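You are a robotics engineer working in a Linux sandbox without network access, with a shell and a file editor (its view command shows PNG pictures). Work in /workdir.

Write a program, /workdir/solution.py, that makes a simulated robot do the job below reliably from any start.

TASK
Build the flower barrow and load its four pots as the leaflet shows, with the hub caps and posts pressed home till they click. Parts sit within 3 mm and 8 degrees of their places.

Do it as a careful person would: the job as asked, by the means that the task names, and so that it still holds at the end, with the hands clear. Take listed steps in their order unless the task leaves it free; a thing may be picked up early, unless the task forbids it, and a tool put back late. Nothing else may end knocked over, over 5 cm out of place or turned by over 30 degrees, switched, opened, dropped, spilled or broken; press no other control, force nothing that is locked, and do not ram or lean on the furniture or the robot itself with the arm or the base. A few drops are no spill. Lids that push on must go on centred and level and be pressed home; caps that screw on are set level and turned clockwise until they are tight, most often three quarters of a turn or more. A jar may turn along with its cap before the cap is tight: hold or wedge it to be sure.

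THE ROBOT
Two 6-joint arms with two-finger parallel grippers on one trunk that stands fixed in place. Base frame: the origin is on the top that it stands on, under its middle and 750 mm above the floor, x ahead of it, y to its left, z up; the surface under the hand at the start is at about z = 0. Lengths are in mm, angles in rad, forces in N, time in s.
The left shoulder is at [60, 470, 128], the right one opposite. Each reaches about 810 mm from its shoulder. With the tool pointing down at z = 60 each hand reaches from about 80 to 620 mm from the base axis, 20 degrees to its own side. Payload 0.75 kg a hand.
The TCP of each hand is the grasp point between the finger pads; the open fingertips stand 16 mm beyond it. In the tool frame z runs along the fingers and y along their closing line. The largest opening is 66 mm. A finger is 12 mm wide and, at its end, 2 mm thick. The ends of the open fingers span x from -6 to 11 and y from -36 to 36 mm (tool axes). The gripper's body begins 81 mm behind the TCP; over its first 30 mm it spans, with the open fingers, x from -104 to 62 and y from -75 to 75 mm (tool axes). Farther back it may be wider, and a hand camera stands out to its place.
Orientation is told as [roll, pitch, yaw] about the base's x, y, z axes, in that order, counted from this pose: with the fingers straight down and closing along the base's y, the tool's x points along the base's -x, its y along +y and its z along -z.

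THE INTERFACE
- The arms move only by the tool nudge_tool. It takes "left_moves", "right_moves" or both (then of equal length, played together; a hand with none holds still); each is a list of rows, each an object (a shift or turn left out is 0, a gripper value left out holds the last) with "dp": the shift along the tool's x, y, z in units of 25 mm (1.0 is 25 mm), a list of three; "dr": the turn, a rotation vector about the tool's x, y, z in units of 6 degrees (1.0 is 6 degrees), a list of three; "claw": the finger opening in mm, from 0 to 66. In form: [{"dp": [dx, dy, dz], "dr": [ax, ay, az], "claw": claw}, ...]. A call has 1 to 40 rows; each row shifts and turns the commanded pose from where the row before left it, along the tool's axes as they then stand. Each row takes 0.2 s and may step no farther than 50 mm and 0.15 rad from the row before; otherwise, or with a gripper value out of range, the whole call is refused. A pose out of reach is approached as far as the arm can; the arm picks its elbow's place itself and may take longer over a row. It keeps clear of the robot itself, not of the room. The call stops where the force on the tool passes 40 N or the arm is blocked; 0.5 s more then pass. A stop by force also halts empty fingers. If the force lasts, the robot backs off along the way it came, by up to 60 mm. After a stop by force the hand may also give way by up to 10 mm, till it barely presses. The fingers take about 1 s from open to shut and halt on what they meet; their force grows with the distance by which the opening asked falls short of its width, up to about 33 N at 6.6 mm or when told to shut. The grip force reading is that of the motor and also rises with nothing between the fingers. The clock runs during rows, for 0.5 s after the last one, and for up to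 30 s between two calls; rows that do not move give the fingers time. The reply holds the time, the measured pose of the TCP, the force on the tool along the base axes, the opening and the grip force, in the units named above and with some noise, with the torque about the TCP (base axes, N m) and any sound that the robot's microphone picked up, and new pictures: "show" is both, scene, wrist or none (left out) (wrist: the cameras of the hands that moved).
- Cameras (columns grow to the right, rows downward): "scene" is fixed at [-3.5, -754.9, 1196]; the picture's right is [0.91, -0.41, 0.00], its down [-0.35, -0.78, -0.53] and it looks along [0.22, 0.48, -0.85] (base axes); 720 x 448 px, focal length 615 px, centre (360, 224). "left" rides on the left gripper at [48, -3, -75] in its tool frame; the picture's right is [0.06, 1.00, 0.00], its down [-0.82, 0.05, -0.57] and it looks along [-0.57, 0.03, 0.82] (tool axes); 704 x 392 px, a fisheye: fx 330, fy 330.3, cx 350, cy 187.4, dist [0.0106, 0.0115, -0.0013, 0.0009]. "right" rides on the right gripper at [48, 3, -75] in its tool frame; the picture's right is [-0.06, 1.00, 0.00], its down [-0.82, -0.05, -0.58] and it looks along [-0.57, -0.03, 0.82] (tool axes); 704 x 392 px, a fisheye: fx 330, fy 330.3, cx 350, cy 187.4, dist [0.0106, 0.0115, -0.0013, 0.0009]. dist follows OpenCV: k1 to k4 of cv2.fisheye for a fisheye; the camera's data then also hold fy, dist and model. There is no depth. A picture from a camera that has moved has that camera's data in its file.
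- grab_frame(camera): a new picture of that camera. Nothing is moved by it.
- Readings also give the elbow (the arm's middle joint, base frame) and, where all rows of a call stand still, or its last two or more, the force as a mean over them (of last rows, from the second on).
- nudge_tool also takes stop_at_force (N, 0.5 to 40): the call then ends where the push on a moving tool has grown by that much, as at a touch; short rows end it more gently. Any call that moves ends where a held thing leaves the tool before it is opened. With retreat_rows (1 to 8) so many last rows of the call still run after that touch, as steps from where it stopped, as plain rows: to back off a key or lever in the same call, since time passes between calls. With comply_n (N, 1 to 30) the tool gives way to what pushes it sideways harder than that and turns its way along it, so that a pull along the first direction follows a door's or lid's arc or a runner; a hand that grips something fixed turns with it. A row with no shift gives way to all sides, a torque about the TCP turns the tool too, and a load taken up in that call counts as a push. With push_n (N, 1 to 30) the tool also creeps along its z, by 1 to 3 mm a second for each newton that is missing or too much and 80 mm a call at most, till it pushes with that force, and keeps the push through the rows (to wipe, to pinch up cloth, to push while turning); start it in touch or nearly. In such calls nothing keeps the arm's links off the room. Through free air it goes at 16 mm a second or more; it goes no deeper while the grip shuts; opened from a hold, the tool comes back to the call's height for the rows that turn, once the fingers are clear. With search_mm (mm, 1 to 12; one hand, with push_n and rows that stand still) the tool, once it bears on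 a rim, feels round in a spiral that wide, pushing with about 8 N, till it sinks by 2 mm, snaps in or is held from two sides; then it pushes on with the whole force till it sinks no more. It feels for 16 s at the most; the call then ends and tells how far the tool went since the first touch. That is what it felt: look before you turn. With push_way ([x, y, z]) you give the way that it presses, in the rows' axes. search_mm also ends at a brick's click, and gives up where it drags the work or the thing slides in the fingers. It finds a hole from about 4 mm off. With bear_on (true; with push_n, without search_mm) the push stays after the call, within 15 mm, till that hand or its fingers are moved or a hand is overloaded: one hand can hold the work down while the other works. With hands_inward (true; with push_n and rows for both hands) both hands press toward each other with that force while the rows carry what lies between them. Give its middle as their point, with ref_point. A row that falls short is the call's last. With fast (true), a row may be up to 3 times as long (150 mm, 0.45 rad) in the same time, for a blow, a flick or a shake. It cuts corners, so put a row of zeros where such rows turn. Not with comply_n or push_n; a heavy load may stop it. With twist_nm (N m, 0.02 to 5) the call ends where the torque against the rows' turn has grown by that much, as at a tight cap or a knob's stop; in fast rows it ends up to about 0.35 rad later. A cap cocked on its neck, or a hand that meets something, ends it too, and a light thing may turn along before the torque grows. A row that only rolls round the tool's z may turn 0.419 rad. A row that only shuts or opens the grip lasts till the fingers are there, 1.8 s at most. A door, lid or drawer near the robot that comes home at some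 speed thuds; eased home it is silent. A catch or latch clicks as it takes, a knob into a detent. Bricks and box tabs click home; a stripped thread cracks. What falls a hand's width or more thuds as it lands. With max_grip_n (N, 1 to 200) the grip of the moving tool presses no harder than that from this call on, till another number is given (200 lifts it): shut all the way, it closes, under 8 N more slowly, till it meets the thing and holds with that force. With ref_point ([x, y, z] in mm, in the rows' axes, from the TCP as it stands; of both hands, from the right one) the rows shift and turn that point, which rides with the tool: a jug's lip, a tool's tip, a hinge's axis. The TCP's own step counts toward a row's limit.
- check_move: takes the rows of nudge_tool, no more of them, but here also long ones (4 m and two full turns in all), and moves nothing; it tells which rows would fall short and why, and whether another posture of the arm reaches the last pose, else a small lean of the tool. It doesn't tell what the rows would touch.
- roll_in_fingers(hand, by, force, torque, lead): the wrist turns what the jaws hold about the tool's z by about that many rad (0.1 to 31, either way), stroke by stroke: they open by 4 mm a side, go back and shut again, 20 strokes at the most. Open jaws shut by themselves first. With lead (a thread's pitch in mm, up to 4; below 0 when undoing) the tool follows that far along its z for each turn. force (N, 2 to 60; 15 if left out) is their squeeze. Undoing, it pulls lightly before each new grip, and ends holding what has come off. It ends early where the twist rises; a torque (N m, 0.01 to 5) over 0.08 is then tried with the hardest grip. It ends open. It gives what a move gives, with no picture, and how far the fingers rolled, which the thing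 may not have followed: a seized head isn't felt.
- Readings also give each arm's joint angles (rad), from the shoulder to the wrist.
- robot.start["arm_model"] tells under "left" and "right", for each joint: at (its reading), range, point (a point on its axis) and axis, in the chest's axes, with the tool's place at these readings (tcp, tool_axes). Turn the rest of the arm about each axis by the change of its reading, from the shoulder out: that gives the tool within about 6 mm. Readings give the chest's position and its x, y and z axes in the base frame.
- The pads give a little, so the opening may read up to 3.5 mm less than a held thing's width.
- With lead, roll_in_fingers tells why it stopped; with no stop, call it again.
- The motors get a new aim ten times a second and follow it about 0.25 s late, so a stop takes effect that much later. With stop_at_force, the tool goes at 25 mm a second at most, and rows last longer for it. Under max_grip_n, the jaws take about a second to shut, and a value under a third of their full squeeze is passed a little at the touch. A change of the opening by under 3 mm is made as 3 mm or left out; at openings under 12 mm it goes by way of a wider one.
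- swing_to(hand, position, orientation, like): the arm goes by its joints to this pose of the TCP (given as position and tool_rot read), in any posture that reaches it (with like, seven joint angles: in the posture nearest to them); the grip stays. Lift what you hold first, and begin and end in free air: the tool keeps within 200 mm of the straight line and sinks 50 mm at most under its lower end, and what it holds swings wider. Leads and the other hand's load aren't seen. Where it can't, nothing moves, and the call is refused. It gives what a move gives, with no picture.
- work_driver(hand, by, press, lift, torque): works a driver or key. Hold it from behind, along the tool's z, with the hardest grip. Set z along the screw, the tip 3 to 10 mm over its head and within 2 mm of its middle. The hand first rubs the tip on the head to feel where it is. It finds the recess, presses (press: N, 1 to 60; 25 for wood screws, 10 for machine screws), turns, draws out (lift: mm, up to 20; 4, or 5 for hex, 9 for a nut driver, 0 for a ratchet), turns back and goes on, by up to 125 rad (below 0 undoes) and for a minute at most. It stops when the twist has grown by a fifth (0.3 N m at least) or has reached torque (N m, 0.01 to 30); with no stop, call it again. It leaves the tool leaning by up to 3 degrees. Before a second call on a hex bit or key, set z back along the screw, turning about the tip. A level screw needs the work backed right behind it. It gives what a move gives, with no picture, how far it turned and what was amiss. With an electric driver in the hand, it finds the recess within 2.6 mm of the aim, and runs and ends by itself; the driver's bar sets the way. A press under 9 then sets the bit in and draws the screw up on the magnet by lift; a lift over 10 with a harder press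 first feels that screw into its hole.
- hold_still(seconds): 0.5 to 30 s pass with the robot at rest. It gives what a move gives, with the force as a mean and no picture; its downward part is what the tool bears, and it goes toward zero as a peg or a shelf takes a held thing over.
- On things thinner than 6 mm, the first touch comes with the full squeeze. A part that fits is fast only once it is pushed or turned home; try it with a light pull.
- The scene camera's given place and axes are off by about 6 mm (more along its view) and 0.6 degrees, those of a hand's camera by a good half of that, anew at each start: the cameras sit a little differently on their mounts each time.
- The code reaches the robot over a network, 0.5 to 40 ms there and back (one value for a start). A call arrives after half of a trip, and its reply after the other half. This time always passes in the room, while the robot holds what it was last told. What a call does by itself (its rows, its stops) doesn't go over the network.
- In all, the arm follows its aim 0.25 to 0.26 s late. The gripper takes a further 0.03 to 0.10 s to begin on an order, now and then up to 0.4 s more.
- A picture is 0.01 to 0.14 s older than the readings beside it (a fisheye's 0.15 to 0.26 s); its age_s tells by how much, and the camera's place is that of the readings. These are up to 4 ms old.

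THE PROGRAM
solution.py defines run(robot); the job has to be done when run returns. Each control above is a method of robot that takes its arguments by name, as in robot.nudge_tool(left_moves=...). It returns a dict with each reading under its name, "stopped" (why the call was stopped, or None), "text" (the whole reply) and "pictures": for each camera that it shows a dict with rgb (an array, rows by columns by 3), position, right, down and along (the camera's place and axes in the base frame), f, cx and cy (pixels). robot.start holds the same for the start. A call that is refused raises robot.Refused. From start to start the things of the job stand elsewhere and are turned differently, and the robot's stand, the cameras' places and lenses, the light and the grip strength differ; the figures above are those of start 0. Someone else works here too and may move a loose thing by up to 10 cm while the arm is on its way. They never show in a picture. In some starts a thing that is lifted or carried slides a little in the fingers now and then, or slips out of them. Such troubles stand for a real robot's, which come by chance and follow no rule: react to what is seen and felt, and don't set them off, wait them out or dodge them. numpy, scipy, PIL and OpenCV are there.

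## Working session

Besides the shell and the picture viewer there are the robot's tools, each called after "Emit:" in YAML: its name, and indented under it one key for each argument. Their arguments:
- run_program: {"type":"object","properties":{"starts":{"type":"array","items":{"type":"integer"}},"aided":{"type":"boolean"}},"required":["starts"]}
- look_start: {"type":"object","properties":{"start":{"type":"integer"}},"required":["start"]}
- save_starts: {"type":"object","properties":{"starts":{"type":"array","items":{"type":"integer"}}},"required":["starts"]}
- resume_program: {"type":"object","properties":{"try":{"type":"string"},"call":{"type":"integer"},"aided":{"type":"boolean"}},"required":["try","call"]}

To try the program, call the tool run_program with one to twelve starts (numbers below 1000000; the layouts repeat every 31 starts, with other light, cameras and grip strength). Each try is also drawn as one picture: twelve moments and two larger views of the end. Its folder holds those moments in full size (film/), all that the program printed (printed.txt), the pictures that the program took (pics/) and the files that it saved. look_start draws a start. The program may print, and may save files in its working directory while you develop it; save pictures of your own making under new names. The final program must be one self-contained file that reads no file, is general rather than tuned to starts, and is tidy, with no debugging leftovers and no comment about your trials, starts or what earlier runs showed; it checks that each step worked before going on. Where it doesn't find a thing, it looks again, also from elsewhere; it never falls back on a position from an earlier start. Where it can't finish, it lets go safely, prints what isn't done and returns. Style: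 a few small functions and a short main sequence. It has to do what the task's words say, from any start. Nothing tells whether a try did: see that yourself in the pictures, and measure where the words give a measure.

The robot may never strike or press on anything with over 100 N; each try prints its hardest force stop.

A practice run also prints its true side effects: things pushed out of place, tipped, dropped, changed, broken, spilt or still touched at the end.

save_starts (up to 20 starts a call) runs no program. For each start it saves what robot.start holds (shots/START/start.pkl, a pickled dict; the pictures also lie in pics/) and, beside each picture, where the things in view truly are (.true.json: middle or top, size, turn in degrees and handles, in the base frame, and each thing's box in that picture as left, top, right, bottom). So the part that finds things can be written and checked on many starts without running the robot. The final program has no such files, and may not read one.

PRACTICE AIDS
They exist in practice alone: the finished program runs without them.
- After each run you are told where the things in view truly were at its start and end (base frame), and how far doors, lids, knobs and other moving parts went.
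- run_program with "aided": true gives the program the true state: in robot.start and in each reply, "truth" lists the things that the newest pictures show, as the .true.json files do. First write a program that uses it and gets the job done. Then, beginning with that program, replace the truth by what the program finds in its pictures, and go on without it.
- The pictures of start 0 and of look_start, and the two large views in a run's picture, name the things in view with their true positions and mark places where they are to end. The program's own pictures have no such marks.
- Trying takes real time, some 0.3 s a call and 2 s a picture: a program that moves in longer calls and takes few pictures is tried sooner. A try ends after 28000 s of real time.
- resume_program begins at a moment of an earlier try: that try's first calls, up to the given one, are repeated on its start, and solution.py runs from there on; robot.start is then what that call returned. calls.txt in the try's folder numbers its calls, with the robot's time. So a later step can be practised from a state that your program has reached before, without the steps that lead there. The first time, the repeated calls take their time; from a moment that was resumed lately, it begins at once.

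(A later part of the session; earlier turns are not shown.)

```bash
cd /workdir && cat src/fa_seeing.py src/fb_finding.py
```

```text
# ---------------------------------------------------------------- looking

LOOSE = (6, 6, 1.5, 0.6, 0.6, 4)
NUDGED = (2, 2, 0.7, 0.3, 0.3, 1)
TABLE = np.array([(x, y, 10.0) for x in range(-30, 620, 30) for y in range(-560, 460, 30)
                  if hypot(x - 60, abs(y) - 470) > 105 and hypot(x, y) > 55 and hypot(x - 60, abs(y) - 470) < 640])
STEADY = (0.6, 0.6, 0.6, 0.25, 0.25, 0.25)


def calibrate_mount(arm):
    """Finds where the camera truly sits, from the open fingers in its picture."""
    view = arm.look()
    fit = Fit(view, fingers_shape(arm.width), arm.pose, (6, 6, 6, 0.2, 0.2, 0.2), Shape(), (30, 22, 16, 12, 8, 5, 3, 2, 2))
    arm.mount = inverse(fit.pose) @ view.pose


def vantage(target, distance, course, tilt, side=0.0):
    """The tool's pose from which the camera has a target in the free part of its picture."""
    return shift(*target) @ spin("z", course) @ spin("y", -tilt) @ spin("x", side) @ DOWN @ shift(0.34 * distance - 48, 0, 75 - 0.94 * distance)


def best_fit(view, shape, guess, spread, cover, starts=(), axes=np.eye(4)):
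    """Fits a shape near the guess and, unless that is clearly right, from these other starts as well."""
    def merit(fit):
        return fit.quality ** 2 * fit.count

    best = max((Fit(view, shape, guess, spread, cover, reaches, None, axes) for reaches in ((3, 2), (8, 5, 3, 2))), key=merit)
    if best.quality < 0.7 and len(starts):
        rough = max((Fit(view, shape, start, spread, cover, (12, 8, 5, 3), None, axes) for start in starts), key=merit)
        wide = Fit(view, shape, rough.pose, spread, cover, (3, 2), None, axes)
        if merit(wide) > 1.3 * merit(best):
            return wide
    return best


def search(cell, arm, view, thing, spread, doubt=0):
    """The best fit of a thing that may be this far from where it is expected."""
    pace = 0.05 * apart(view.pose, thing.pose)
    steps = np.arange(-(doubt // pace), doubt // pace + 1) * pace
    starts = [shift(x, y) @ thing.pose for x, y in product(steps, steps)] * (doubt > 0)
    return best_fit(view, thing.kind.shape, thing.pose, spread, cell.cover(thing, arm), starts)


def sight(cell, arm, view, thing, spread, doubt=0, alone=False):
    """Corrects where a thing stands, along with what carries it unless alone; tells whether it was seen."""
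    fit = search(cell, arm, view, thing, spread, doubt)
    if fit.quality < 0.5 or fit.count < 15:
        return False
    moved = thing if alone else thing.root
    moved.put(fit.pose @ inverse(thing.pose) @ moved.pose, moved.parent)
    return True


def sight_load(cell, arm, view, part, spread=(1.5, 0.4, 1.5, 1.5, 4, 1)):
    """Corrects how a part lies in the fingers; tells whether it was seen."""
    pinch = inverse(part.local) @ shift(*PINCH)
    starts = [part.pose @ pinch @ shift(x, 0, z) @ spin("y", a) @ inverse(pinch) for x, z, a in product((-4, 0, 4), (0, 4), (-12, 0, 12))]
    fit = best_fit(view, part.kind.shape, part.pose, spread, cell.cover(part, arm), starts, pinch)
    if fit.quality < 0.5 or fit.count < 12:
        return False
    part.put(fit.pose, arm)
    return True


def in_sight(view, cover, points):
    """How well a view shows each of these points on the table, from 0 to 1."""
    eye = view.pose[:3, 3]
    depth, rays = norm(points - eye), unit(points - eye)
    shown = view.shows(view.project(points), 22) & (cover.cast(eye, rays, 5)[0] > depth)
    return shown * np.clip((-rays[:, 2] - 0.55) / 0.15, 0, 1) * np.clip((660 - depth) / 100, 0, 1)


def scan(cell, odds, count):
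    """Takes pictures of the table, those spots first that have the best odds."""
    for _ in range(count):
        best = (0.0,)
        for arm in cell.arms:
            room, hand, lens, fingers = cell.room(arm), cell.laden_hand(arm), copy(arm.view), fingers_shape(arm.width)
            standing = cell.cover(None, arm, hands=False)
            for target in cell.dice.choice(TABLE, 250, p=odds / odds.sum()):
                tool = vantage(target, *cell.dice.uniform((320, -180, -35), (450, 180, 20)))
                joints = arm.backward(tool)
                if comfort(joints) > 0.1 and room.gap(arm.balls(joints, hand)) > 35:
                    lens.pose, cover = tool @ arm.mount, copy(standing)
                    cover.include(fingers, tool)
                    gain = odds @ in_sight(lens, cover, TABLE) / (1 + norm(joints - arm.joints) / 20)
                    best = max(best, (gain, arm, tool), key=lambda way: way[0])
        if best[0] == 0:
            return
        _, arm, tool = best
        cell.travel(arm, tool)
        view = arm.look()
        odds = odds * (1 - 0.9 * in_sight(view, cell.cover(None, arm), TABLE))
        yield arm, view


def find(cell, things):
    """Looks for things, first of all around where they were."""
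    odds = sum(np.exp(-norm(TABLE - thing.pose[:3, 3]) / 50) for thing in things)
    for arm, view in scan(cell, odds, 10):
        things = [thing for thing in things if not detect(cell, arm, view, thing)]
        if not things:
            return
    raise Trouble(f"the {things[0].name} can't be found")


def detect(cell, arm, view, thing):
    return False


def solve_offsets(cell, sightings):
    """The joint offsets, and the body's place, that best explain how the body was seen."""
    body = cell["body"]

    def misfit(x):
        back = inverse(shift(x[12], x[13]) @ body.pose @ turn("z", x[14] / 100))
        errors = [untwist(back @ arm.forward(raw + x[:12].reshape(2, 6)[cell.arms.index(arm)] / 100) @ arm.mount @ seen)
                  * [1.4, 1.4, 1.4, 130, 200, 250] for arm, raw, seen in sightings]
        return np.concatenate(errors + [x[:12] / np.tile([2.5, 1.2, 1.2, 4, 3, 4], 2)])

    x = least_squares(misfit, np.concatenate([arm.offsets * 100 for arm in cell.arms] + [np.zeros(3)]), loss="soft_l1").x
    cell.left.offsets, cell.right.offsets = x[:12].reshape(2, 6) / 100
    body.local = shift(x[12], x[13]) @ body.pose @ turn("z", x[14] / 100)


def calibrate_joints(cell):
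    """Each hand looks at the body from several sides; the readings are corrected till the views agree."""
    body, sightings = cell["body"], []
    for arm in cell.arms:
        room, hand = cell.room(arm), hand_balls(OPEN)
        poses = [vantage(apply(body.pose, (0, 0, 50)), *cell.dice.uniform((230, -180, -35, -18), (300, 180, 35, 18))) for _ in range(300)]
        choice = [q for q in map(arm.backward, poses) if comfort(q) > 0.15 and room.gap(arm.balls(q, hand)) > 45]
        visited = [arm.joints]
        for _ in range(12):
            seen = sum(s[0] is arm for s in sightings)
            if seen == 6:
                break
            visited.append(max(choice, key=lambda q: norm((q - visited) * [1, 1, 1, 1.5, 1, 0.5]).min()))
            cell.travel(arm, arm.forward(visited[-1]))
            view = arm.look()
            fit = search(cell, arm, view, body, (30, 30, 12, 3, 3, 5), 30 if seen < 2 else 15)
            if fit.quality > 0.6 and fit.count > 120:
                sightings.append((arm, arm.raw, inverse(view.pose) @ fit.pose))
                solve_offsets(cell, sightings)
        cell.park(arm)


# ---------------------------------------------------------------- finding

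def portrait(things, rest, dice):
    """Points on top of these things, with the first at rest, and on the table round them; by colour."""
    shape = Shape()
    for thing in things:
        shape.include(thing.kind.shape, rest @ inverse(things[0].pose) @ thing.pose)
    balls, eye = shape.balls, 5000 * Z
    spots = dice.uniform((balls[:, :3] - balls[:, 3:]).min(0) - 8, (balls[:, :3] + balls[:, 3:]).max(0) + 8, (9000, 3))
    rays = unit(spots * [1, 1, 0] - eye)
    (depth, colours), (wider, _), margin = shape.cast(eye, rays), shape.cast(eye, rays, 2), 5 + balls[:, 3].max() / 20
    around = shape.cast(eye, rays, margin)[0] + margin
    colours[np.isinf(wider) & np.isfinite(around)] = WOOD
    points = eye + rays * np.where(colours == WOOD, around, depth)[:, None]
    return {colour: dice.choice(points[colours == colour], 4 + int((colours == colour).sum() ** 0.5)) for colour in set(colours) - {0, PLAIN}}


def evidence(cell, view, things, colours):
    """For each colour a map of where it shows unexplained, of where it could, and of how far the sight is free."""
    height, width = view.rgb.shape[:2]
    pixels = np.dstack(np.meshgrid(np.arange(1.5, width, 4), np.arange(1.5, height, 4))).reshape(-1, 2)
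    depth, known = cell.cover(view, things).cast(view.pose[:3, 3], view.rays(pixels), 1.5)
    depth = np.minimum(depth, 2000) * view.shows(pixels, 6)
    depth, known = (cv2.resize(m.reshape(height // 4, -1).astype(np.float32), (width, height), interpolation=cv2.INTER_NEAREST) for m in (depth, known))
    maps = {}
    for colour in colours:
        tint = cv2.dilate(view.tints[PALE if colour == WOOD and WHITE not in colours and PRINT not in colours else colour], np.ones((3, 3)))
        telling = np.maximum(tint * (colour in (MOSS, PINK, PURPLE, GREEN, BLUE)), 1 - view.tints[DARK]) * ((known == 0) if colour == WOOD else (known != colour) & (known != PRINT))
        maps[colour] = np.dstack([telling * (2 * tint - 1), telling, depth]).astype(np.float32)
    return maps


def placed(places, points):
    """The points, for each (x, y, heading)."""
    c, s = np.cos(places[:, 2:]), np.sin(places[:, 2:])
    x, y, z = points.T
    return np.dstack([places[:, :1] + c * x - s * y, places[:, 1:2] + s * x + c * y, 0 * c + z])


def likeness(views, maps, looks, places):
    """How well the pictures bear out a portrait at each of these places, from -1 to 1."""
    scores = []
    for colour, points in looks.items():
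        points, total = placed(places, points), 0
        for view, its_maps in zip(views, maps):
            read = sample(its_maps[colour], view.project(points))
            total += (read[..., :2] * (read[..., 2:] > norm(points - view.pose[:3, 3])[..., None] - 3)).mean(1) / len(views)
        scores.append(1.3 * total[:, 0] / (total[:, 1] + 0.3))
    on_table = cdist(places[:, :2], TABLE[:, :2]).min(1) < 45
    return np.where(on_table, 0.75 * np.average(scores, 0, [len(points) for points in looks.values()]) + 0.25 * np.min(scores, 0), -1)


def seeds(views, maps, looks, dice):
    """Places (x, y, heading) that put a point of a portrait on a pixel of its colour."""
    places = [np.zeros((1, 3))]
    for (view, its_maps), colour in product(zip(views, maps), set(looks) - {WOOD, PALE}):
        pixels = np.argwhere((its_maps[colour][..., 0] > 0.3) & (its_maps[colour][..., 2] > 150))[:, ::-1]
        pixels = dice.permutation(pixels)[:6000]
        points, rays, eye = dice.choice(looks[colour], len(pixels)), view.rays(pixels), view.pose[:3, 3]
        spots = eye + rays * ((points[:, 2] - eye[2]) / np.minimum(rays[:, 2], -0.01))[:, None]
        angles = dice.uniform(-pi, pi, len(pixels))
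        middles = spots[:, :2] @ [1, 1j] - points[:, :2] @ [1, 1j] * np.exp(1j * angles)
        found = np.c_[middles.real, middles.imag, angles]
        places.append(found[cdist(found[:, :2], TABLE[:, :2]).min(1) < 45][:1200 // len(views)])
    return np.vstack(places)


def likely_places(views, maps, looks, dice):
    """The few places, best first, where a portrait suits the pictures: (likeness, pose)."""
    size = max(norm(points[:, :2]).max() for points in looks.values())
    places = seeds(views, maps, looks, dice)
    for jitter in np.array([0.2, 0.12, 0.08, 0.05, 0.03, 0.02, 0.01, 0]) * (size + 15):
        scores, best = likeness(views, maps, looks, places), []
        for i in np.argsort(-scores)[:400]:
            gaps = norm(places[best, :2] - places[i, :2]) + size * abs(np.sin((places[best, 2] - places[i, 2]) / 2))
            if len(best) < 6 + jitter * 150 / (size + 15) and gaps.min(initial=99) > max(8, jitter):
                best.append(i)
        places, scores = places[best], scores[best]
        steps = dice.standard_t(2, (len(best), 500 // len(best), 3)) * [jitter, jitter, jitter / size] / 2
        steps[:, 1, 2], steps[:, :2, :2], steps[:, 0, 2] = pi, 0, 0
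        found, places = places, (places[:, None] + steps).reshape(-1, 3)
    return [(score, shift(x, y) @ turn("z", angle)) for score, (x, y, angle) in zip(scores, found)]
```

```bash
cd /workdir && cat src/g_skills.py src/h_plans.py src/i_main.py
```

```text
# ---------------------------------------------------------------- handling

def backed_off(tool, share=1.0):
    return shift(z=22 * share) @ tool @ shift(z=-28 * share)


def eyeing(tool):
    """The pose from which the camera sees what the fingers are to take."""
    return shift(z=20) @ tool @ shift(16, 0, -45)


def ease(cell, arm, room, poses, opening):
    """How well the hand can take these poses, by clearance and by joint range; below 0 it can't."""
    joints = [arm.backward(pose) for pose in poses]
    room_to_move = min(map(comfort, joints))
    if room_to_move < 0 or abs(np.diff(joints, axis=0)).max(initial=0) > 0.7:
        return -1.0
    hand, gap = hand_balls(opening), 14.0
    for q in joints:
        balls = arm.balls(q, hand)
        gap = min(gap, room.gap(balls, fine=True, table=False))
        if gap < 0 or (balls[:, 2] < balls[:, 3] - 1).any():
            return -1.0
    return gap + 30 * min(room_to_move, 0.45) + 4 * -poses[0][2, 2]


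def opening_for(kind, width):
    return min(OPEN, width + kind.spare)


def best_take(cell, arm, part, hold, width, room=None, lying=None):
    """(ease, spin) of the best way to pick a part up with this hold."""
    room = room or cell.room(arm, cell.riders(part), alone=True)
    tools = [((part.pose if lying is None else lying) @ s @ hold, s) for s in part.kind.spins]
    return max([(ease(cell, arm, room, [tool, backed_off(tool, 0.5), eyeing(tool)], opening_for(part.kind, width)), s)
                for tool, s in tools if tool[2, 2] < -0.4] + [(-1.0, None)], key=lambda way: way[0])


def put_poses(kind, place, hold):
    """The tool's poses with the part in its place, before it, and after letting go."""
    tool = place @ hold
    return [tool, shift(*place[:3, 2] * (kind.depth + 8) + 40 * Z) @ tool, backed_off(tool)]


def best_put(cell, arm, kind, place, hold, width, room, enough=99):
    """(ease, spin) of the best way to put a part in its place with this hold."""
    best = (-1.0, None)
    for s in kind.spins:
        if (place @ s @ hold)[2, 2] < -0.4 and best[0] < enough:
            score = ease(cell, arm, room, put_poses(kind, place @ s, hold), min(OPEN, width + 7))
            best = max(best, (score, s), key=lambda way: way[0])
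    return best


def pick_up(cell, arm, part, hold, width):
    """Takes a part with the tool at this pose in the part's axes, and lifts it."""
    if arm.claw != OPEN:
        arm.set_claw(OPEN)
    part.root.local = level(part.root.pose)
    cell.travel(arm, eyeing(part.pose @ hold))
    view = arm.look()
    if part.parent:
        sight(cell, arm, view, part.parent, LOOSE)
    if not sight(cell, arm, view, part, (4, 4, 1, 1, 1, 2), 10, alone=True):
        raise Trouble(f"the {part.name} isn't where it was")
    if opening_for(part.kind, width) < OPEN:
        arm.set_claw(opening_for(part.kind, width))
    arm.settle(backed_off(part.pose @ hold, 0.45), 2, 2, lax=Z)
    arm.settle(part.pose @ hold, 1.6, 3)
    arm.set_claw(0)
    if not max(0.5, width - 5) < arm.width < width + 4:
        raise Trouble(f"the fingers didn't close on the {part.name}")
    part.put(part.pose, arm)
    part.local = shift(y=-apply(part.local, apply(hold, PINCH))[1]) @ part.local
    arm.slide(shift(z=14) @ arm.pose, 4, free=False, rest=0)
    arm.slide(shift(z=25) @ arm.pose)


class Fitting:
    """A held part on its way into its seat on a base."""

    def __init__(self, cell, arm, part, base, seat):
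        self.cell, self.arm, self.part, self.base, self.seat = cell, arm, part, base, seat
        self.kind, self.misses = part.kind, []

    @property
    def inward(self):
        return -(self.base.pose @ self.seat)[:3, 2]

    @property
    def pegs(self):
        return apply(self.part.local, self.kind.pegs)

    def tool(self, out, aside=(0, 0), skew=0.0):
        """The tool's pose with the part so far out of its seat."""
        return self.base.pose @ self.seat @ shift(*aside, out) @ spin("z", skew) @ inverse(self.part.local)

    def offsets(self):
        """Where the pegs are, in the seat's axes, from where they belong."""
        return apply(inverse(self.base.pose @ self.seat) @ self.part.pose, self.kind.pegs) - self.kind.pegs

    def look(self, spread, doubt=0):
        view = self.arm.look()
        sight_load(self.cell, self.arm, view, self.part)
        return sight(self.cell, self.arm, view, self.base, spread, doubt)

    def likeliest(self):
        """Where the hole most likely is, given where the pegs have missed it."""
        grid = np.array(list(product(np.arange(-3, 3.1, 0.3), repeat=2)))
        odds = np.exp(-norm(grid) ** 2 / 3)
        for miss in self.misses:
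            odds *= 1 - 0.7 * np.exp(-norm(grid - miss) ** 2 / 1.5)
        return grid[odds.argmax()]

    def peck(self, force):
        """Sets the pegs on their holes, presses and wiggles; tells whether they went in."""
        arm, depth, aside = self.arm, self.kind.depth, self.likeliest()
        arm.settle(self.tool(depth + 4, aside), 1.5, 2, self.pegs, self.inward)
        self.look(NUDGED)
        arm.settle(self.tool(depth + 2.5, aside), 0.9, 4, self.pegs, self.inward)
        touch, push = self.tool(depth - 2, aside), force * self.inward
        arm.press([(self.tool(depth + 0.5, aside), 0 * push)] + [(touch, k * push) for k in (0, 0.3, 0.6, 1)], self.pegs.mean(0))
        tried = self.offsets()[:, :2].mean(0)
        if self.offsets()[:, 2].max() > depth - 4:
            skew = 1.2 * (len(self.kind.pegs) > 1)
            angles = np.arange(1, 13) * pi / 4
            arm.press([(self.tool(depth - 2, aside + 1.5 * np.array([cos(a), sin(a)]), skew * sin(a * 1.5)), push) for a in angles]
                      + [(touch, push)], self.pegs.mean(0))
        self.look(NUDGED)
        if self.offsets()[:, 2].max() < depth - 3.5:
            return True
        self.misses.append(tried)
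        arm.slide(self.tool(depth + 5, aside), 4, free=False)
        return False

    def push_home(self, forces):
        """Pushes the part in, ever harder, till it clicks; tells whether it did."""
        self.arm.sounds = ""
        for force in forces:
            offsets = self.offsets()
            aside, out = offsets[:, :2].mean(0).clip(-1, 1), offsets[:, 2].mean()
            self.arm.press([(self.tool(max(0, out - k), aside), force * self.inward) for k in np.arange(2, max(out, 0) + 5, 3)], self.pegs.mean(0))
            if "click" in self.arm.sounds:
                break
        self.arm.press([(self.arm.pose, self.inward)], self.pegs.mean(0))
        return "click" in self.arm.sounds


def insert(cell, arm, part, base, seat):
    """Brings a held part into its seat."""
    fitting, kind = Fitting(cell, arm, part, base, seat), part.kind
    base.root.local = level(base.root.pose)
    for _ in range(4):
        cell.travel(arm, shift(z=35) @ fitting.tool(kind.depth + 8, (0, 75 * (kind is AWNING) * np.sign((arm.shoulder - base.pose[:3, 3]) @ (base.pose @ seat)[:3, 1]))))
        if not fitting.look(LOOSE, 15):
            raise Trouble(f"the {base.name} isn't where it was")
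        if kind is AWNING:
            arm.slide(fitting.tool(kind.depth + 25))
        if any(fitting.peck(kind.push) for _ in range(3)):
            fitting.push_home((10, 15, 20, 25, 30) if kind in (CAP, POST) else [kind.push / 2])
            fitting.look(NUDGED)
            return
    raise Trouble(f"the {part.name} didn't go in")


def let_go(cell, arm, part, parent):
    part.put(part.pose, parent)
    arm.set_claw(min(OPEN, arm.width + 7))
    arm.slide(backed_off(arm.pose, 0.5), 6, free=False, rest=0)
    arm.slide(backed_off(arm.pose, 0.8))


# ---------------------------------------------------------------- making room

class Job:
    """A part, its seat on the base, and where the other hand may hold the barrow down meanwhile."""

    def __init__(self, name, seat, base="body", steady_at=()):
        self.name, self.seat, self.base, self.steady_at = name, seat, base, steady_at


def on_axle(side, out):
    return shift(-55, side * out, 30) @ spin("x", -90 * side)


AWNING_SEAT = shift(z=147)
OVER_AXLE = ((-50, 0), (-50, 22), (-50, -22), (0, 0))
HANDLE_END = ((108, 0), (104, 26), (104, -26))
NEAR_AXLE = ((0, 0), (50, 0), (108, 0))
JOBS = [Job("wheel 1", on_axle(1, 56.3), steady_at=NEAR_AXLE), Job("wheel 2", on_axle(-1, 56.3), steady_at=NEAR_AXLE),
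        Job("cap 1", on_axle(1, 60.8), steady_at=OVER_AXLE), Job("cap 2", on_axle(-1, 60.8), steady_at=OVER_AXLE),
        Job("white pot", shift(-75, 0, 48)), Job("blue pot", shift(-25, 0, 48)),
        Job("yellow pot", shift(25, 0, 48)), Job("purple pot", shift(75, 0, 48)),
        Job("rail 1", shift(0, -32, 54)), Job("rail 2", shift(0, 32, 54)),
        Job("post 1", shift(-108, 0, 54), steady_at=HANDLE_END), Job("post 2", shift(108, 0, 54)),
        Job("awning", AWNING_SEAT), Job("sign", shift(z=23), base="awning")]
BARROW = Kind(lambda s: None, 9, [((-122, 122), (-40, 40), (0, 170)), ((-84, -26), (-78, 78), (0, 59)), ((120, 162), (-32, 32), (0, 53))])


def hand_at(arm, tools, opening):
    """The balls that an arm fills at these tool poses."""
    return np.vstack([arm.balls(arm.backward(tool), hand_balls(opening)) for tool in tools])


def best_steadying(cell, arm, spots, body_pose, things, busy):
    """(ease, tool pose) of the best way to press on the deck at one of these spots, clear of the busy hand."""
    room, best = Room(things, busy), (-1.0, None)
    for (x, y), tilt, s in product(spots, (0, 15, -15, 30, -30), ROUND[::3]):
        tool = body_pose @ shift(x, y, 58.5 + abs(tilt) / 20) @ s @ grip((0, 0, 0), tilt)
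        score = ease(cell, arm, room, [tool, backed_off(tool)], 0)
        best = max(best, (score * (1 - abs(x - spots[0][0]) / 300), tool), key=lambda way: way[0])
        if best[0] > 24:
            break
    return best


def rate_spot(cell, spot, jobs, takers, things):
    """How well the jobs can be done with the body at this spot, and the balls that the hands then fill."""
    room, scores, filled = Room(things + [Thing("body", BODY, spot)]), [], []
    for job in jobs:
        kind = cell[job.name].kind
        place = spot @ (AWNING_SEAT @ job.seat if job.base == "awning" else job.seat)
        best = (-1.0,)
        for arm, hold, width, drawback in takers[job.name]:
            score, s = best_put(cell, arm, kind, place, hold, width, room, enough=27)
            best = max(best, (score * (1 - drawback / 80), arm, s, hold, width), key=lambda way: way[0])
            if best[0] > 25 * (1 - drawback / 80):
                break
        if best[0] < 4:
            return -99, None
        score, arm, s, hold, width = best
        filled.append(hand_at(arm, put_poses(kind, place @ s, hold), width))
        if job.steady_at:
            score = min(score, best_steadying(cell, cell.other(arm), job.steady_at, spot, things, filled[-1])[0])
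        scores.append(score)
    return (min(scores) + np.mean(scores) / 2 if min(scores) >= 4 else -99), np.vstack(filled)


def takers_of(cell, job):
    """The arms and holds with which a job's part can be picked up in its turn, if need be after moving it."""
    part, gone = cell[job.name], [cell[j.name] for j in JOBS[:JOBS.index(job) + 1]]
    if part.parent in cell.arms:
        return [(part.parent, inverse(part.local), part.parent.width, 0)]
    room = Room([t for t in cell.things if t not in gone and t.kind is not BODY])
    ways = [(arm, hold, width, drawback + 30 * (best_take(cell, arm, part, hold, width, room)[0] < 3))
            for hold, width, drawback in part.kind.holds for arm in cell.arms]
    return sorted((way for way in ways if way[3] < 30 or part.parent is None), key=lambda way: way[3])


def in_the_way(things, spot):
    barrow = Room([Thing("barrow", BARROW, spot)])
    return [t for t in things if barrow.gap(move_balls(t.pose, t.kind.balls), table=False) < (45 if t.kind is AWNING else 20)]


def make_room(cell, jobs):
    """Stands the body where these jobs can be done, after clearing that spot."""
    body = cell["body"]
    things = [t for t in cell.things if t.root is not body and t.parent not in cell.arms]
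    takers = {job.name: takers_of(cell, job) for job in jobs}
    spots = [shift(x, y) @ spin("z", a) for x, y, a in product(range(170, 320, 20), range(-110, 71, 20), range(0, 360, 15))]
    spots.sort(key=lambda spot: norm((spot[:2, 3] - [230, 0]) * [1, 1.3]) + 90 * abs(spot[1, 0]))
    rated = []
    for spot in [level(body.pose)] + spots:
        blocking = in_the_way([t for t in things if t.parent is None and apart(t.pose, spot) < 450], spot)
        if all(t.kind in (CAP, POT, AWNING) for t in blocking):
            score, filled = rate_spot(cell, spot, jobs, takers, [t for t in things if t not in blocking])
            if score > 0:
                rated.append((score - 4 * len(blocking) + 6 * (apart(spot, body.pose) < 0.01), spot, blocking, filled))
        if len(rated) >= 30:
            break
    if not rated:
        raise Trouble("there is no room to work on the barrow")
    _, spot, blocking, filled = max(rated, key=lambda entry: entry[0])
    for thing in sorted(blocking, key=lambda t: t.kind is AWNING):
        set_aside(cell, thing, spot, filled)
    if apart(spot, body.pose) > 3 or abs(heading(inverse(spot) @ body.pose)) > 0.02:
        carry(cell, body, [spot])


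def set_aside(cell, thing, barrow_at, filled, suits=lambda spot: True):
    """Moves a loose thing to a free spot."""
    room = Room([t for t in cell.things if t is not thing and t.kind is not BODY] + [Thing("barrow", BARROW, barrow_at), cell["body"]], filled)
    turns = range(0, 180, 30) if thing.kind is AWNING else [0]
    spots = [shift(x, y) @ spin("z", a) for x, y, a in product(range(120, 500, 25), range(-440, 200, 25), turns)]
    spots = [(min(60, room.gap(move_balls(spot, thing.kind.balls), table=False)) - apart(spot, shift(280, -260)) / 12, spot) for spot in spots]
    spots.sort(key=lambda entry: -entry[0])
    carry(cell, thing, (spot for _, spot in spots if room.gap(move_balls(spot, thing.kind.balls), table=False) > 25 and suits(spot)))


def carry(cell, thing, spots):
    """Picks a thing up and stands it on the first of these spots that can be reached."""
    takes = [(*best_take(cell, arm, thing, hold, width), arm, hold, width, drawback)
             for arm in cell.arms if not cell.load(arm) for hold, width, drawback in thing.kind.holds + thing.kind.spare_holds]
    for spot in spots:
        ways = []
        for take, s, arm, hold, width, drawback in takes:
            if take >= 0:
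                put, t = best_put(cell, arm, thing.kind, spot, hold, width, cell.room(arm, cell.riders(thing), alone=True))
                if put >= 0:
                    ways.append((min(take, put) - drawback, arm, s @ hold, width, t @ inverse(s)))
        if ways:
            _, arm, hold, width, spun = max(ways, key=lambda way: way[0])
            cell.park(cell.other(arm))
            pick_up(cell, arm, thing, hold, width)
            return set_down(cell, arm, thing, spot @ spun)
    raise Trouble(f"the {thing.name} can't be moved")


def set_down(cell, arm, thing, spot):
    def tool(height):
        return shift(z=height) @ spot @ inverse(thing.local)

    cell.travel(arm, tool(22))
    arm.settle(tool(6), 2.5, 2)
    arm.slide(tool(-1.5), 3, free=False)
    let_go(cell, arm, thing, None)
    thing.local = level(thing.pose)


# ---------------------------------------------------------------- building

def plan_job(cell, job, lying=None):
    """The arm, its hold, the width there, the part's seat, and the other hand's pose on the deck."""
    part, base = cell[job.name], cell[job.base]
    ways, ignored = [], [part] + [t for t in cell.riders(base) if t.kind is POT and part.kind is RAIL]
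    held = part.parent in cell.arms
    for arm, (hold, width, drawback) in [(part.parent, (inverse(part.local), part.parent.width, 0))] if held else product(cell.arms, part.kind.holds):
        take, s = (30, np.eye(4)) if held else best_take(cell, arm, part, hold, width, lying=lying)
        if take >= 0:
            put, t = best_put(cell, arm, part.kind, base.pose @ job.seat, hold, width, cell.room(arm, ignored, alone=True))
            if put >= 0:
                ways.append((min(take, put) + put / 4 - drawback, arm, s, hold, width, t))
    for _, arm, s, hold, width, t in sorted(ways, key=lambda way: -way[0]):
        steadying = None
        if job.steady_at:
            busy = hand_at(arm, put_poses(part.kind, base.pose @ job.seat @ t, hold), width + 7)
            score, steadying = best_steadying(cell, cell.other(arm), job.steady_at, base.pose, [x for x in cell.things if x not in (base, part)], busy)
            if score < 0:
                continue
            steadying = inverse(base.pose) @ steadying
        return arm, s @ hold, width, job.seat @ t @ inverse(s), steadying
    return None


def steady(cell, arm, hold, force):
    """Presses on the deck with shut fingertips."""
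    body = cell["body"]
    other = cell.other(arm)
    busy = Room([], other.balls(other.joints, cell.laden_hand(other)))
    if busy.gap(hand_at(arm, [body.pose @ hold, backed_off(body.pose @ hold, 1.5)], OPEN), table=False) < 40:
        cell.park(other)
    if arm.claw != OPEN:
        arm.set_claw(OPEN)
    cell.travel(arm, backed_off(body.pose @ hold, 1.5))
    if not sight(cell, arm, arm.look(), body, LOOSE, 15):
        raise Trouble("the body isn't where it was")
    arm.set_claw(0)
    arm.settle(shift(z=8) @ body.pose @ hold, 2.5, 2)
    arm.press([(shift(z=z) @ body.pose @ hold, -k * force * Z) for z, k in ((4, 0), (1, 0), (0, 0.2), (0, 0.6), (0, 1))])


def do_job(cell, job):
    part, base = cell[job.name], cell[job.base]
    plan = plan_job(cell, job)
    if plan is None and part.parent is None:
        set_aside(cell, part, cell["body"].pose, np.zeros((0, 4)), lambda spot: plan_job(cell, job, spot) is not None)
        plan = plan_job(cell, job)
    if plan is None:
        raise Trouble(f"there is no way to fit the {job.name}")
    arm, hold, width, seat, steadying = plan
    helper = cell.other(arm)
    cell.park(helper)
    if part.parent is not arm:
        pick_up(cell, arm, part, hold, width)
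    if steadying is not None:
        steady(cell, helper, steadying, 24 if part.kind is CAP else 16)
    insert(cell, arm, part, base, seat)
    let_go(cell, arm, part, base)
    part.local = seat
    sight(cell, arm, arm.look(), part, (2, 2, 2, 2, 2, 2), alone=True)
    if steadying is not None:
        cell.park(arm)
        helper.press([(helper.pose, 0 * Z)])
        helper.slide(backed_off(helper.pose), free=False)


def recover(cell, job):
    """After a trouble: draws the hands back, and finds the body and whatever else may have moved."""
    doubtful = [cell["body"]]
    for arm in cell.arms:
        load = cell.load(arm)
        if load and arm.width < 1.5:
            load.put(level(load.pose), None)
            doubtful.append(load)
        arm.slide(shift(z=40) @ arm.pose, free=False)
        if not cell.load(arm):
            arm.set_claw(OPEN)
    for arm in cell.arms:
        cell.park(arm)
    if cell[job.name].parent not in cell.arms:
        doubtful.append(cell[job.name].root)
    find(cell, list(set(doubtful)))


def build(cell, jobs=JOBS):
    for i, job in enumerate(jobs):
        for attempt in range(4):
            try:
                if attempt or not i:
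                    make_room(cell, jobs[i:])
                do_job(cell, job)
                break
            except Trouble as trouble:
                if attempt == 3:
                    raise
                recover(cell, job)
    for arm in cell.arms:
        cell.park(arm)
```

```bash
cd /workdir && cat dev/wrap.py dev/pk.py dev/world.py dev/dry.py dev/det.py
```

```text
"""dev harness: tracing, overlays, truth comparison, state dumps"""
import os; os.environ['OMP_NUM_THREADS']='1'; os.environ['OPENBLAS_NUM_THREADS']='1'
import sys,time,pickle,traceback,json,numpy as np,cv2
import barrow as B, world
from base import watchdog
np.set_printoptions(precision=1,suppress=True,linewidth=200)
class S: calls=0; t=0; depth=0; truth=[]; n=0; cell=None; f=None; t0=time.time(); view=None; pics=0
def log(*a):
    if S.f is None: S.f=open('log.txt','a'); os.makedirs('o',exist_ok=True)
    print('%4d %6.1f '%(S.calls,S.t)+'  '*S.depth+' '.join(str(x) for x in a),file=S.f,flush=True)
class Proxy:
    def __init__(s,r): s.r=r; s.start=r.start; s.Refused=r.Refused
    def __getattr__(s,n):
        if n.startswith('__') or n=='r': raise AttributeError(n)
        f=getattr(s.r,n)
        def call(**k):
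            if S.calls>S.limit: raise KeyboardInterrupt('call limit')
            o=f(**k); S.calls+=1; S.t=o.get('t',S.t)
            if o.get('pictures'): S.truth=o.get('truth') or []
            extra=[l for l in o['text'].split('\n') if not l.startswith(('left_','right_','t:','chest','left joints','right joints'))]
            if o.get('stopped') or any(w in o['text'].lower() for w in ('click','sound','thud','short','heard')): log('!!',o.get('stopped'),'|'.join(extra)[:400])
            return o
        return call
    def __getstate__(s): return {}
CENTRE={id(B.BODY):((21,0,27),'barrow body'),id(B.BLOCK):((0,0,10),'drilled block'),id(B.WHEEL):((0,0,0),'pink wheel'),id(B.CAP):((0,0,8),'hub cap'),id(B.POT):((0,0,25),'flower pot'),
 id(B.RAIL):((0,0,8.2),'picket rail'),id(B.POST):((0,0,54),'awning post'),id(B.AWNING):((0,0,11.5),'striped awning'),id(B.SIGN):((0,0,7.5),'shop sign')}
for k in B.POTS.values(): CENTRE[id(k)]=CENTRE[id(B.POT)]
def true_of(t):
    if id(t.kind) not in CENTRE: return None
    c,n=CENTRE[id(t.kind)]; p=B.apply(t.pose,c); c=[x for x in S.truth if n in x['name']]
    if not c: return None
    x=min(c,key=lambda x:B.norm(np.array(x['centre'])-p)); return p,x
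def cmp(t):
    r=true_of(t)
    if r is None: return ''
    p,x=r; m=180 if t.kind is not B.BODY else 360
    return ' [est-true %s yaw %.1f tilt %.1f/%s]'%(p-x['centre'],(np.degrees(B.heading(t.pose))-x['yaw']+m/2)%m-m/2,np.degrees(np.arccos(np.clip(t.pose[2,2],-1,1))),x.get('tilt'))
def six(P): v=B.untwist(P); return np.r_[v[:3],np.degrees(v[3:])]
def nm(a):
    if isinstance(a,(B.Thing,B.Arm,B.Job)): return a.name
    if isinstance(a,np.ndarray) and a.shape==(4,4): return str(a[:3,3])
    if isinstance(a,(int,float,str)): return str(a)[:12]
    return ''
def trace(name,after=None):
    if not hasattr(B,name): return
    f=getattr(B,name)
    def g(*a,**k):
        log(name,*[x for x in map(nm,a) if x]); S.depth+=1
        try:
            r=f(*a,**k)
            if after: after(r,*a)
            return r
        except B.Trouble as e: log('TROUBLE',e); raise
        finally: S.depth-=1
    setattr(B,name,g)
def draw(view,shape,pose,cover,col):
    if not hasattr(view,'img'): return
    try: e=B.Edges(view,shape,pose,cover)
    except Exception: return
    for p in e.pixels(pose): cv2.circle(view.img,(int((p[0]*2+.5)*8),int((p[1]*2+.5)*8)),8,col,-1,cv2.LINE_AA,3)
    cv2.imwrite('o/%03d.jpg'%view.n,view.img,[cv2.IMWRITE_JPEG_QUALITY,88])
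def dumpcell():
    c=S.cell
    return dict(things=[(t.name,t.local,getattr(t.parent,'name',None)) for t in c.things],arms=[{k:v for k,v in a.__dict__.items() if k not in('robot','view')} for a in c.arms],extra={k:v for k,v in c.__dict__.items() if k not in('things','arms','left','right','robot')})
def kind_of(n): return B.POTS[n] if n in B.POTS else getattr(B,[w for w in n.split() if hasattr(B,w.upper()) and isinstance(getattr(B,w.upper()),B.Kind)][0].upper())
def loadcell(c,d):
    c.things=[B.Thing(n,kind_of(n),L) for n,L,p in d['things']]
    for t,(n,L,p) in zip(c.things,d['things']): t.parent=c.left if p=='left' else c.right if p=='right' else c[p] if p else None
    for a,x in zip(c.arms,d['arms']): a.__dict__.update(x)
    c.__dict__.update(d.get('extra',{}))
def install(limit=2500):
    S.limit=limit
    _V=B.View.__init__
    def V(s,picture,pose): _V(s,picture,pose); s.picture=picture
    B.View.__init__=V
    _look=B.Arm.look
    def look(s,*a,**k):
        v=_look(s,*a,**k); S.n+=1; v.n=S.n; S.view=v
        v.img=cv2.resize(v.picture['rgb'][...,::-1],None,fx=2,fy=2,interpolation=cv2.INTER_CUBIC)
        log('LOOK #%d'%v.n,s.name); cv2.imwrite('o/%03d.jpg'%v.n,v.img,[cv2.IMWRITE_JPEG_QUALITY,88])
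        pic=dict(v.picture); pic['rgb']=cv2.imencode('.png',pic['rgb'])[1]
        pickle.dump(dict(pic=pic,pose=v.pose,arm=s.name,cell=dumpcell(),truth=S.truth,call=S.calls),open('o/%03d.pkl'%v.n,'wb')); return v
    B.Arm.look=look
    _follow=B.Arm.follow
    def follow(s,path,*a,**k):
        try: return _follow(s,path,*a,**k)
        finally:
            g=getattr(s,'goal',None); G=g[0] if g else s.forward(path[-1]); log('move',s.name[0],len(path),'to',B.apply(G,B.PINCH),'err',B.apply(s.pose,B.PINCH)-B.apply(G,B.PINCH),'rot',six(B.inverse(G)@s.pose)[3:],'F',s.force,'w',s.width,'push %s'%g[1] if g else '')
    B.Arm.follow=follow
    _claw=B.Arm.set_claw
    def claw(s,w,**k): _claw(s,w,**k); log('claw',s.name[0],w,'->',s.width,'F',s.force)
    B.Arm.set_claw=claw
    def sighted(f):
        def g(cell,arm,view,thing,*a,**k):
            before=thing.pose; r=f(cell,arm,view,thing,*a,**k)
            P=S.fit.pose
            log(f.__name__,thing.name,'q %.2f n %d'%(S.fit.quality,S.fit.count),'moved',six(B.inverse(before)@P),cmp(B.Thing('',thing.kind,P)))
            draw(view,thing.kind.shape,P,cell.cover(thing,arm),(0,255,255) if thing.parent is arm else (0,0,255)); return r
        return g
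    for n in ('search','sight_load'):
        if hasattr(B,n): setattr(B,n,sighted(getattr(B,n)))
    _bf=B.best_fit
    def bf(*a,**k): S.fit=_bf(*a,**k); return S.fit
    B.best_fit=bf
    _press=B.Arm.press
    def press(s,steps,*a):
        s.goal=steps[-1]
        try: _press(s,steps,*a)
        finally: s.goal=None
        if S.fitting and S.fitting.arm is s and S.fitting.part.parent is s: log('   offsets',*S.fitting.offsets())
    B.Arm.press=press; S.fitting=None
    for n in ('peck','push_home','look'):
        def mk(n,f):
            def g(s,*a):
                S.fitting=s
                if n!='look': log(n,*a,s.likeliest()); S.depth+=1
                try: r=f(s,*a); log('   ->',n,r,'offsets',*s.offsets()); return r
                finally: S.depth-=n!='look'
            return g
        setattr(B.Fitting,n,mk(n,getattr(B.Fitting,n)))
    for n in TRACED: trace(n)
    trace('calibrate_mount',lambda r,arm:log('mount',six(B.inverse(B.Arm(arm.robot,arm.name).mount)@arm.mount)))
    trace('solve_offsets',lambda r,cell,*a:log(cell.left.offsets*1000,cell.right.offsets*1000,cmp(cell['body'])))
    _job=B.do_job
    def job(cell,j,*a):
        pickle.dump(dict(cell=dumpcell(),call=S.calls),open('state_%s.pkl'%j.name.replace(' ',''),'wb'))
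        log('=== JOB',j.name,'real %.0fs cpu %.0fs'%(time.time()-S.t0,time.process_time())); r=_job(cell,j,*a); S.done.append(j.name); return r
    B.do_job=job; S.done=[]
    _cell=B.Cell.__init__
    def cell(s,r): _cell(s,r); S.cell=s
    B.Cell.__init__=cell
TRACED='calibrate_joints pick_up insert let_go make_room set_aside carry set_down steady survey recover find'.split()
def guarded(robot,f,sec=3000,limit=2500):
    watchdog(sec); install(limit)
    try: f(Proxy(robot)); res='END'
    except BaseException as e: res='EXC '+repr(e)[:200]; log(traceback.format_exc())
    print(res,'| jobs',len(S.done),S.done[-1:],'calls',S.calls,'looks',S.n,'t %.0f real %.0f cpu %.0f'%(S.t,time.time()-S.t0,time.process_time()))

def truth_detect(cell,arm,view,t):
    r=true_of(t)
    if r is None: return False
    c=CENTRE[id(t.kind)][0]; x=r[1]
    if x.get('tilt',0)>20: raise KeyboardInterrupt('tipped '+t.name)
    t.put(B.shift(*x['centre'][:2])@B.spin('z',x['yaw'])@B.shift(-c[0]),None); log('truth',t.name,x['centre']); return True
import pickle,glob,cv2,numpy as np
import barrow as B, wrap
class R: pass
_start=pickle.load(open('/workdir/shots/0/start.pkl','rb'))
def load(f):
    d=pickle.load(open(f,'rb')); pic=dict(d['pic']); pic['rgb']=cv2.imdecode(pic['rgb'],1)
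    r=R(); r.start=_start; cell=B.Cell(r); wrap.loadcell(cell,d['cell'])
    arm=cell.left if d['arm']=='left' else cell.right
    view=B.View(pic,d['pose']); view.picture=pic
    for a in cell.arms: a.view=view
    return cell,arm,view,d
def path(run,start,n): return '/workdir/runs/%s_start%s/o/%03d.pkl'%(run,start,n)
def withhands(cell,arm,view):
    arm.look=lambda:view; return cell.look(arm)
def survey_views(run,s,ns,calibrated=True):
    """views re-posed with the calibrated offsets; the cell as populated from the truth"""
    good=load(path(run,s,21))[0]; out=[]
    for n in ns:
        cell,arm,view,d=load(path(run,s,n))
        if calibrated:
            for a,g in zip(cell.arms,good.arms): a.offsets=g.offsets
        view.pose=arm.pose@arm.mount; out.append(withhands(cell,arm,view))
    cell=load(path(run,s,9))[0]
    return cell,out
import json,pickle,numpy as np
import barrow as B
LEAF={7:(551,22,-90),12:(560,95,-92),17:(571,-14,-90),27:(492,41,-87),14:(555,-52,-91),25:(589,47,-93)}
def truth_of(s):
    out={}
    for s2 in (s%31,s%31+31):
      for c in ['scene','left','right']:
        try: ts=json.load(open(f'/workdir/shots/{s2}/pics/000_{c}.true.json'))['things']
        except FileNotFoundError: continue
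        for t in ts: out[(t['name'],tuple(t['centre']))]=t
    return list(out.values())
def layout_of(robot):
    b=[t for t in robot.start['truth'] if t['name']=='barrow body'][0]
    for s in range(31):
        if any(t['name']==b['name'] and np.allclose(t['centre'],b['centre'],atol=1.5) and abs(t['yaw']-b['yaw'])<2 for t in truth_of(s)): return s
def P(t,dx=0): return B.shift(*t['centre'][:2])@B.spin('z',t['yaw'])@B.shift(dx)
def populate(cell,s):
    ts=truth_of(s); f=lambda n:[t for t in ts if t['name']==n]; add=lambda *a:cell.things.append(B.Thing(*a))
    add('body',B.BODY,P(f('barrow body')[0],-21))
    if f('drilled block'): M=P(f('drilled block')[0])
    else: M=P(f('shop sign')[0])@B.shift(-52,-25)
    add('block',B.BLOCK,M); blk=cell['block']
    for n,k,L in (('wheel 1',B.WHEEL,B.shift(46,78,37)@B.spin('x',90)),('wheel 2',B.WHEEL,B.shift(-40,78,37)@B.spin('x',90)),('rail 1',B.RAIL,B.shift(0,-75,20)),('rail 2',B.RAIL,B.shift(0,-30,20)),
        ('post 1',B.POST,B.shift(0,25,20)),('post 2',B.POST,B.shift(-55,25,20)),('sign',B.SIGN,B.shift(52,25,20))): add(n,k,L,blk)
    add('awning',B.AWNING,P(f('striped awning')[0]))
    for i,t in enumerate(f('hub cap')): add(f'cap {i+1}',B.CAP,P(t))
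    for c in ('white','blue','yellow','purple'): add(c+' pot',B.POT,P(f(c+' flower pot')[0]))
    if s in LEAF: x,y,a=LEAF[s]
    else:
        xs=[B.apply(t.pose,t.kind.balls[:,:3]) for t in cell.things[3:]]; xs=np.vstack(xs); x,y,a=max(492,xs[abs(xs[:,1])<215][:,0].max()+110),0,-90
    add('leaflet',B.LEAFLET,B.shift(x,y)@B.spin('z',a+90)@B.shift(-96))
import os; os.environ['OMP_NUM_THREADS']='1'; os.environ['OPENBLAS_NUM_THREADS']='1'
import sys,time,pickle,numpy as np,traceback
import barrow as B, world
class R: pass
def follow(s,path,**k):
    s.raw=path[-1].copy(); s.calls+=1; s.rows+=len(path)
def set_claw(s,w,**k): s.claw=w; s.width=w or s.expect
B.Arm.follow=follow; B.Arm.set_claw=set_claw; B.Arm.look=lambda s:None; B.Arm.calls=0; B.Arm.rows=0; B.Arm.expect=0
for n in ('sight','sight_load'): setattr(B,n,lambda *a,**k:True)
B.Arm.strained=lambda s,pose,*a:s.backward(pose)
B.Fitting.offsets=lambda s:np.zeros((1,3))
_p=B.pick_up
def pick(cell,arm,part,hold,width):
    arm.expect=width; out.append(arm.name[0].upper()+':'+part.name.replace(' ','')); _p(cell,arm,part,hold,width); arm.expect=0
B.pick_up=pick
_s=B.set_down
def sd(cell,arm,t,spot): out.append('->(%d,%d,%d)'%(*spot[:2,3],np.degrees(B.heading(spot)))); _s(cell,arm,t,spot)
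B.set_down=sd
for s in ([int(a) for a in sys.argv[1:]] or range(31)):
    r=R(); r.start=pickle.load(open(f'/workdir/shots/{s}/start.pkl','rb')); cell=B.Cell(r); world.populate(cell,s); out=[]; t=time.time()
    try:
        for a in cell.arms: cell.park(a)
        B.build(cell); res='OK'
    except B.Trouble as e: res='FAIL '+str(e)+' @'+'>'.join(f.name for f in traceback.extract_tb(e.__traceback__)[2:])
    print(s,'%.0fs'%(time.time()-t),res,' '.join(o for i,o in enumerate(out) if o[0]=='-' or (i+1<len(out) and out[i+1][0]=='-') or o[0]=='L' and o[2:5] not in('whe','rai','pos','sig') or i==len(out)-1),flush=True)
from pk import *
import sys,time
np.set_printoptions(precision=2,suppress=True)
def leaflooks(dice):
    u,v=dice.random((2,150)); u=420*u-210
    return {B.PRINT:np.c_[135*v**1.5-96,u,265*v**1.5],B.WOOD:np.c_[-100-25*v,u,0*v][:50]}
for s in [int(a) for a in sys.argv[1:]] or (0,4,6,7,8,10,11,14,16,19,21,29):
    cell,views=survey_views('011',s,range(3,9)); dice=np.random.default_rng(0); t0=time.time(); row=[]
    names='body,block,awning,leaflet,white pot,blue pot,yellow pot,purple pot,cap 1,cap 2'.split(',')
    true={n:cell[n].pose.copy() for n in names}
    for n in names: cell[n].lost=True
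    for n in names:
        t=cell[n]; group=[t]+[x for x in cell.riders(t) if x is not t]
        looks=leaflooks(dice) if n=='leaflet' else B.portrait(group,np.eye(4),dice)
        maps=[B.evidence(cell,v,group,looks) for v in views]
        c=B.likely_places(views,maps,looks,dice) if n=='leaflet' else sorted([x for v,m in zip(views,maps) for x in B.likely_places([v],[m],looks,dice)],key=lambda x:-x[0])
        P=c[0][1]@(B.shift(-96) if n=='leaflet' else np.eye(4))
        Ts=[true[m] for m in names if m[:3]==n[:3] and ('cap' in n or m==n)]; T=min(Ts,key=lambda T:B.apart(T,P))
        far=[x[0] for x in c if min(B.apart(x[1],T) for T in Ts)>25]
        a=np.degrees(B.heading(B.inverse(T)@P)); a=0 if 'pot' in n or 'cap' in n else (a+90)%180-90 if n=='awning' else a
        row.append('%s %.2f/%.2f %s%s'%(n[:3],c[0][0],far[0] if far else -1,'%.0f'%B.apart(T,P) if n!='leaflet' else (P-T)[:2,3].round(),' %.0f°'%a if abs(a)>2 else '')); t.local=P; t.lost=False
    print(s,'%.0fs'%(time.time()-t0),' | '.join(row).replace('0.','.'),flush=True)
```

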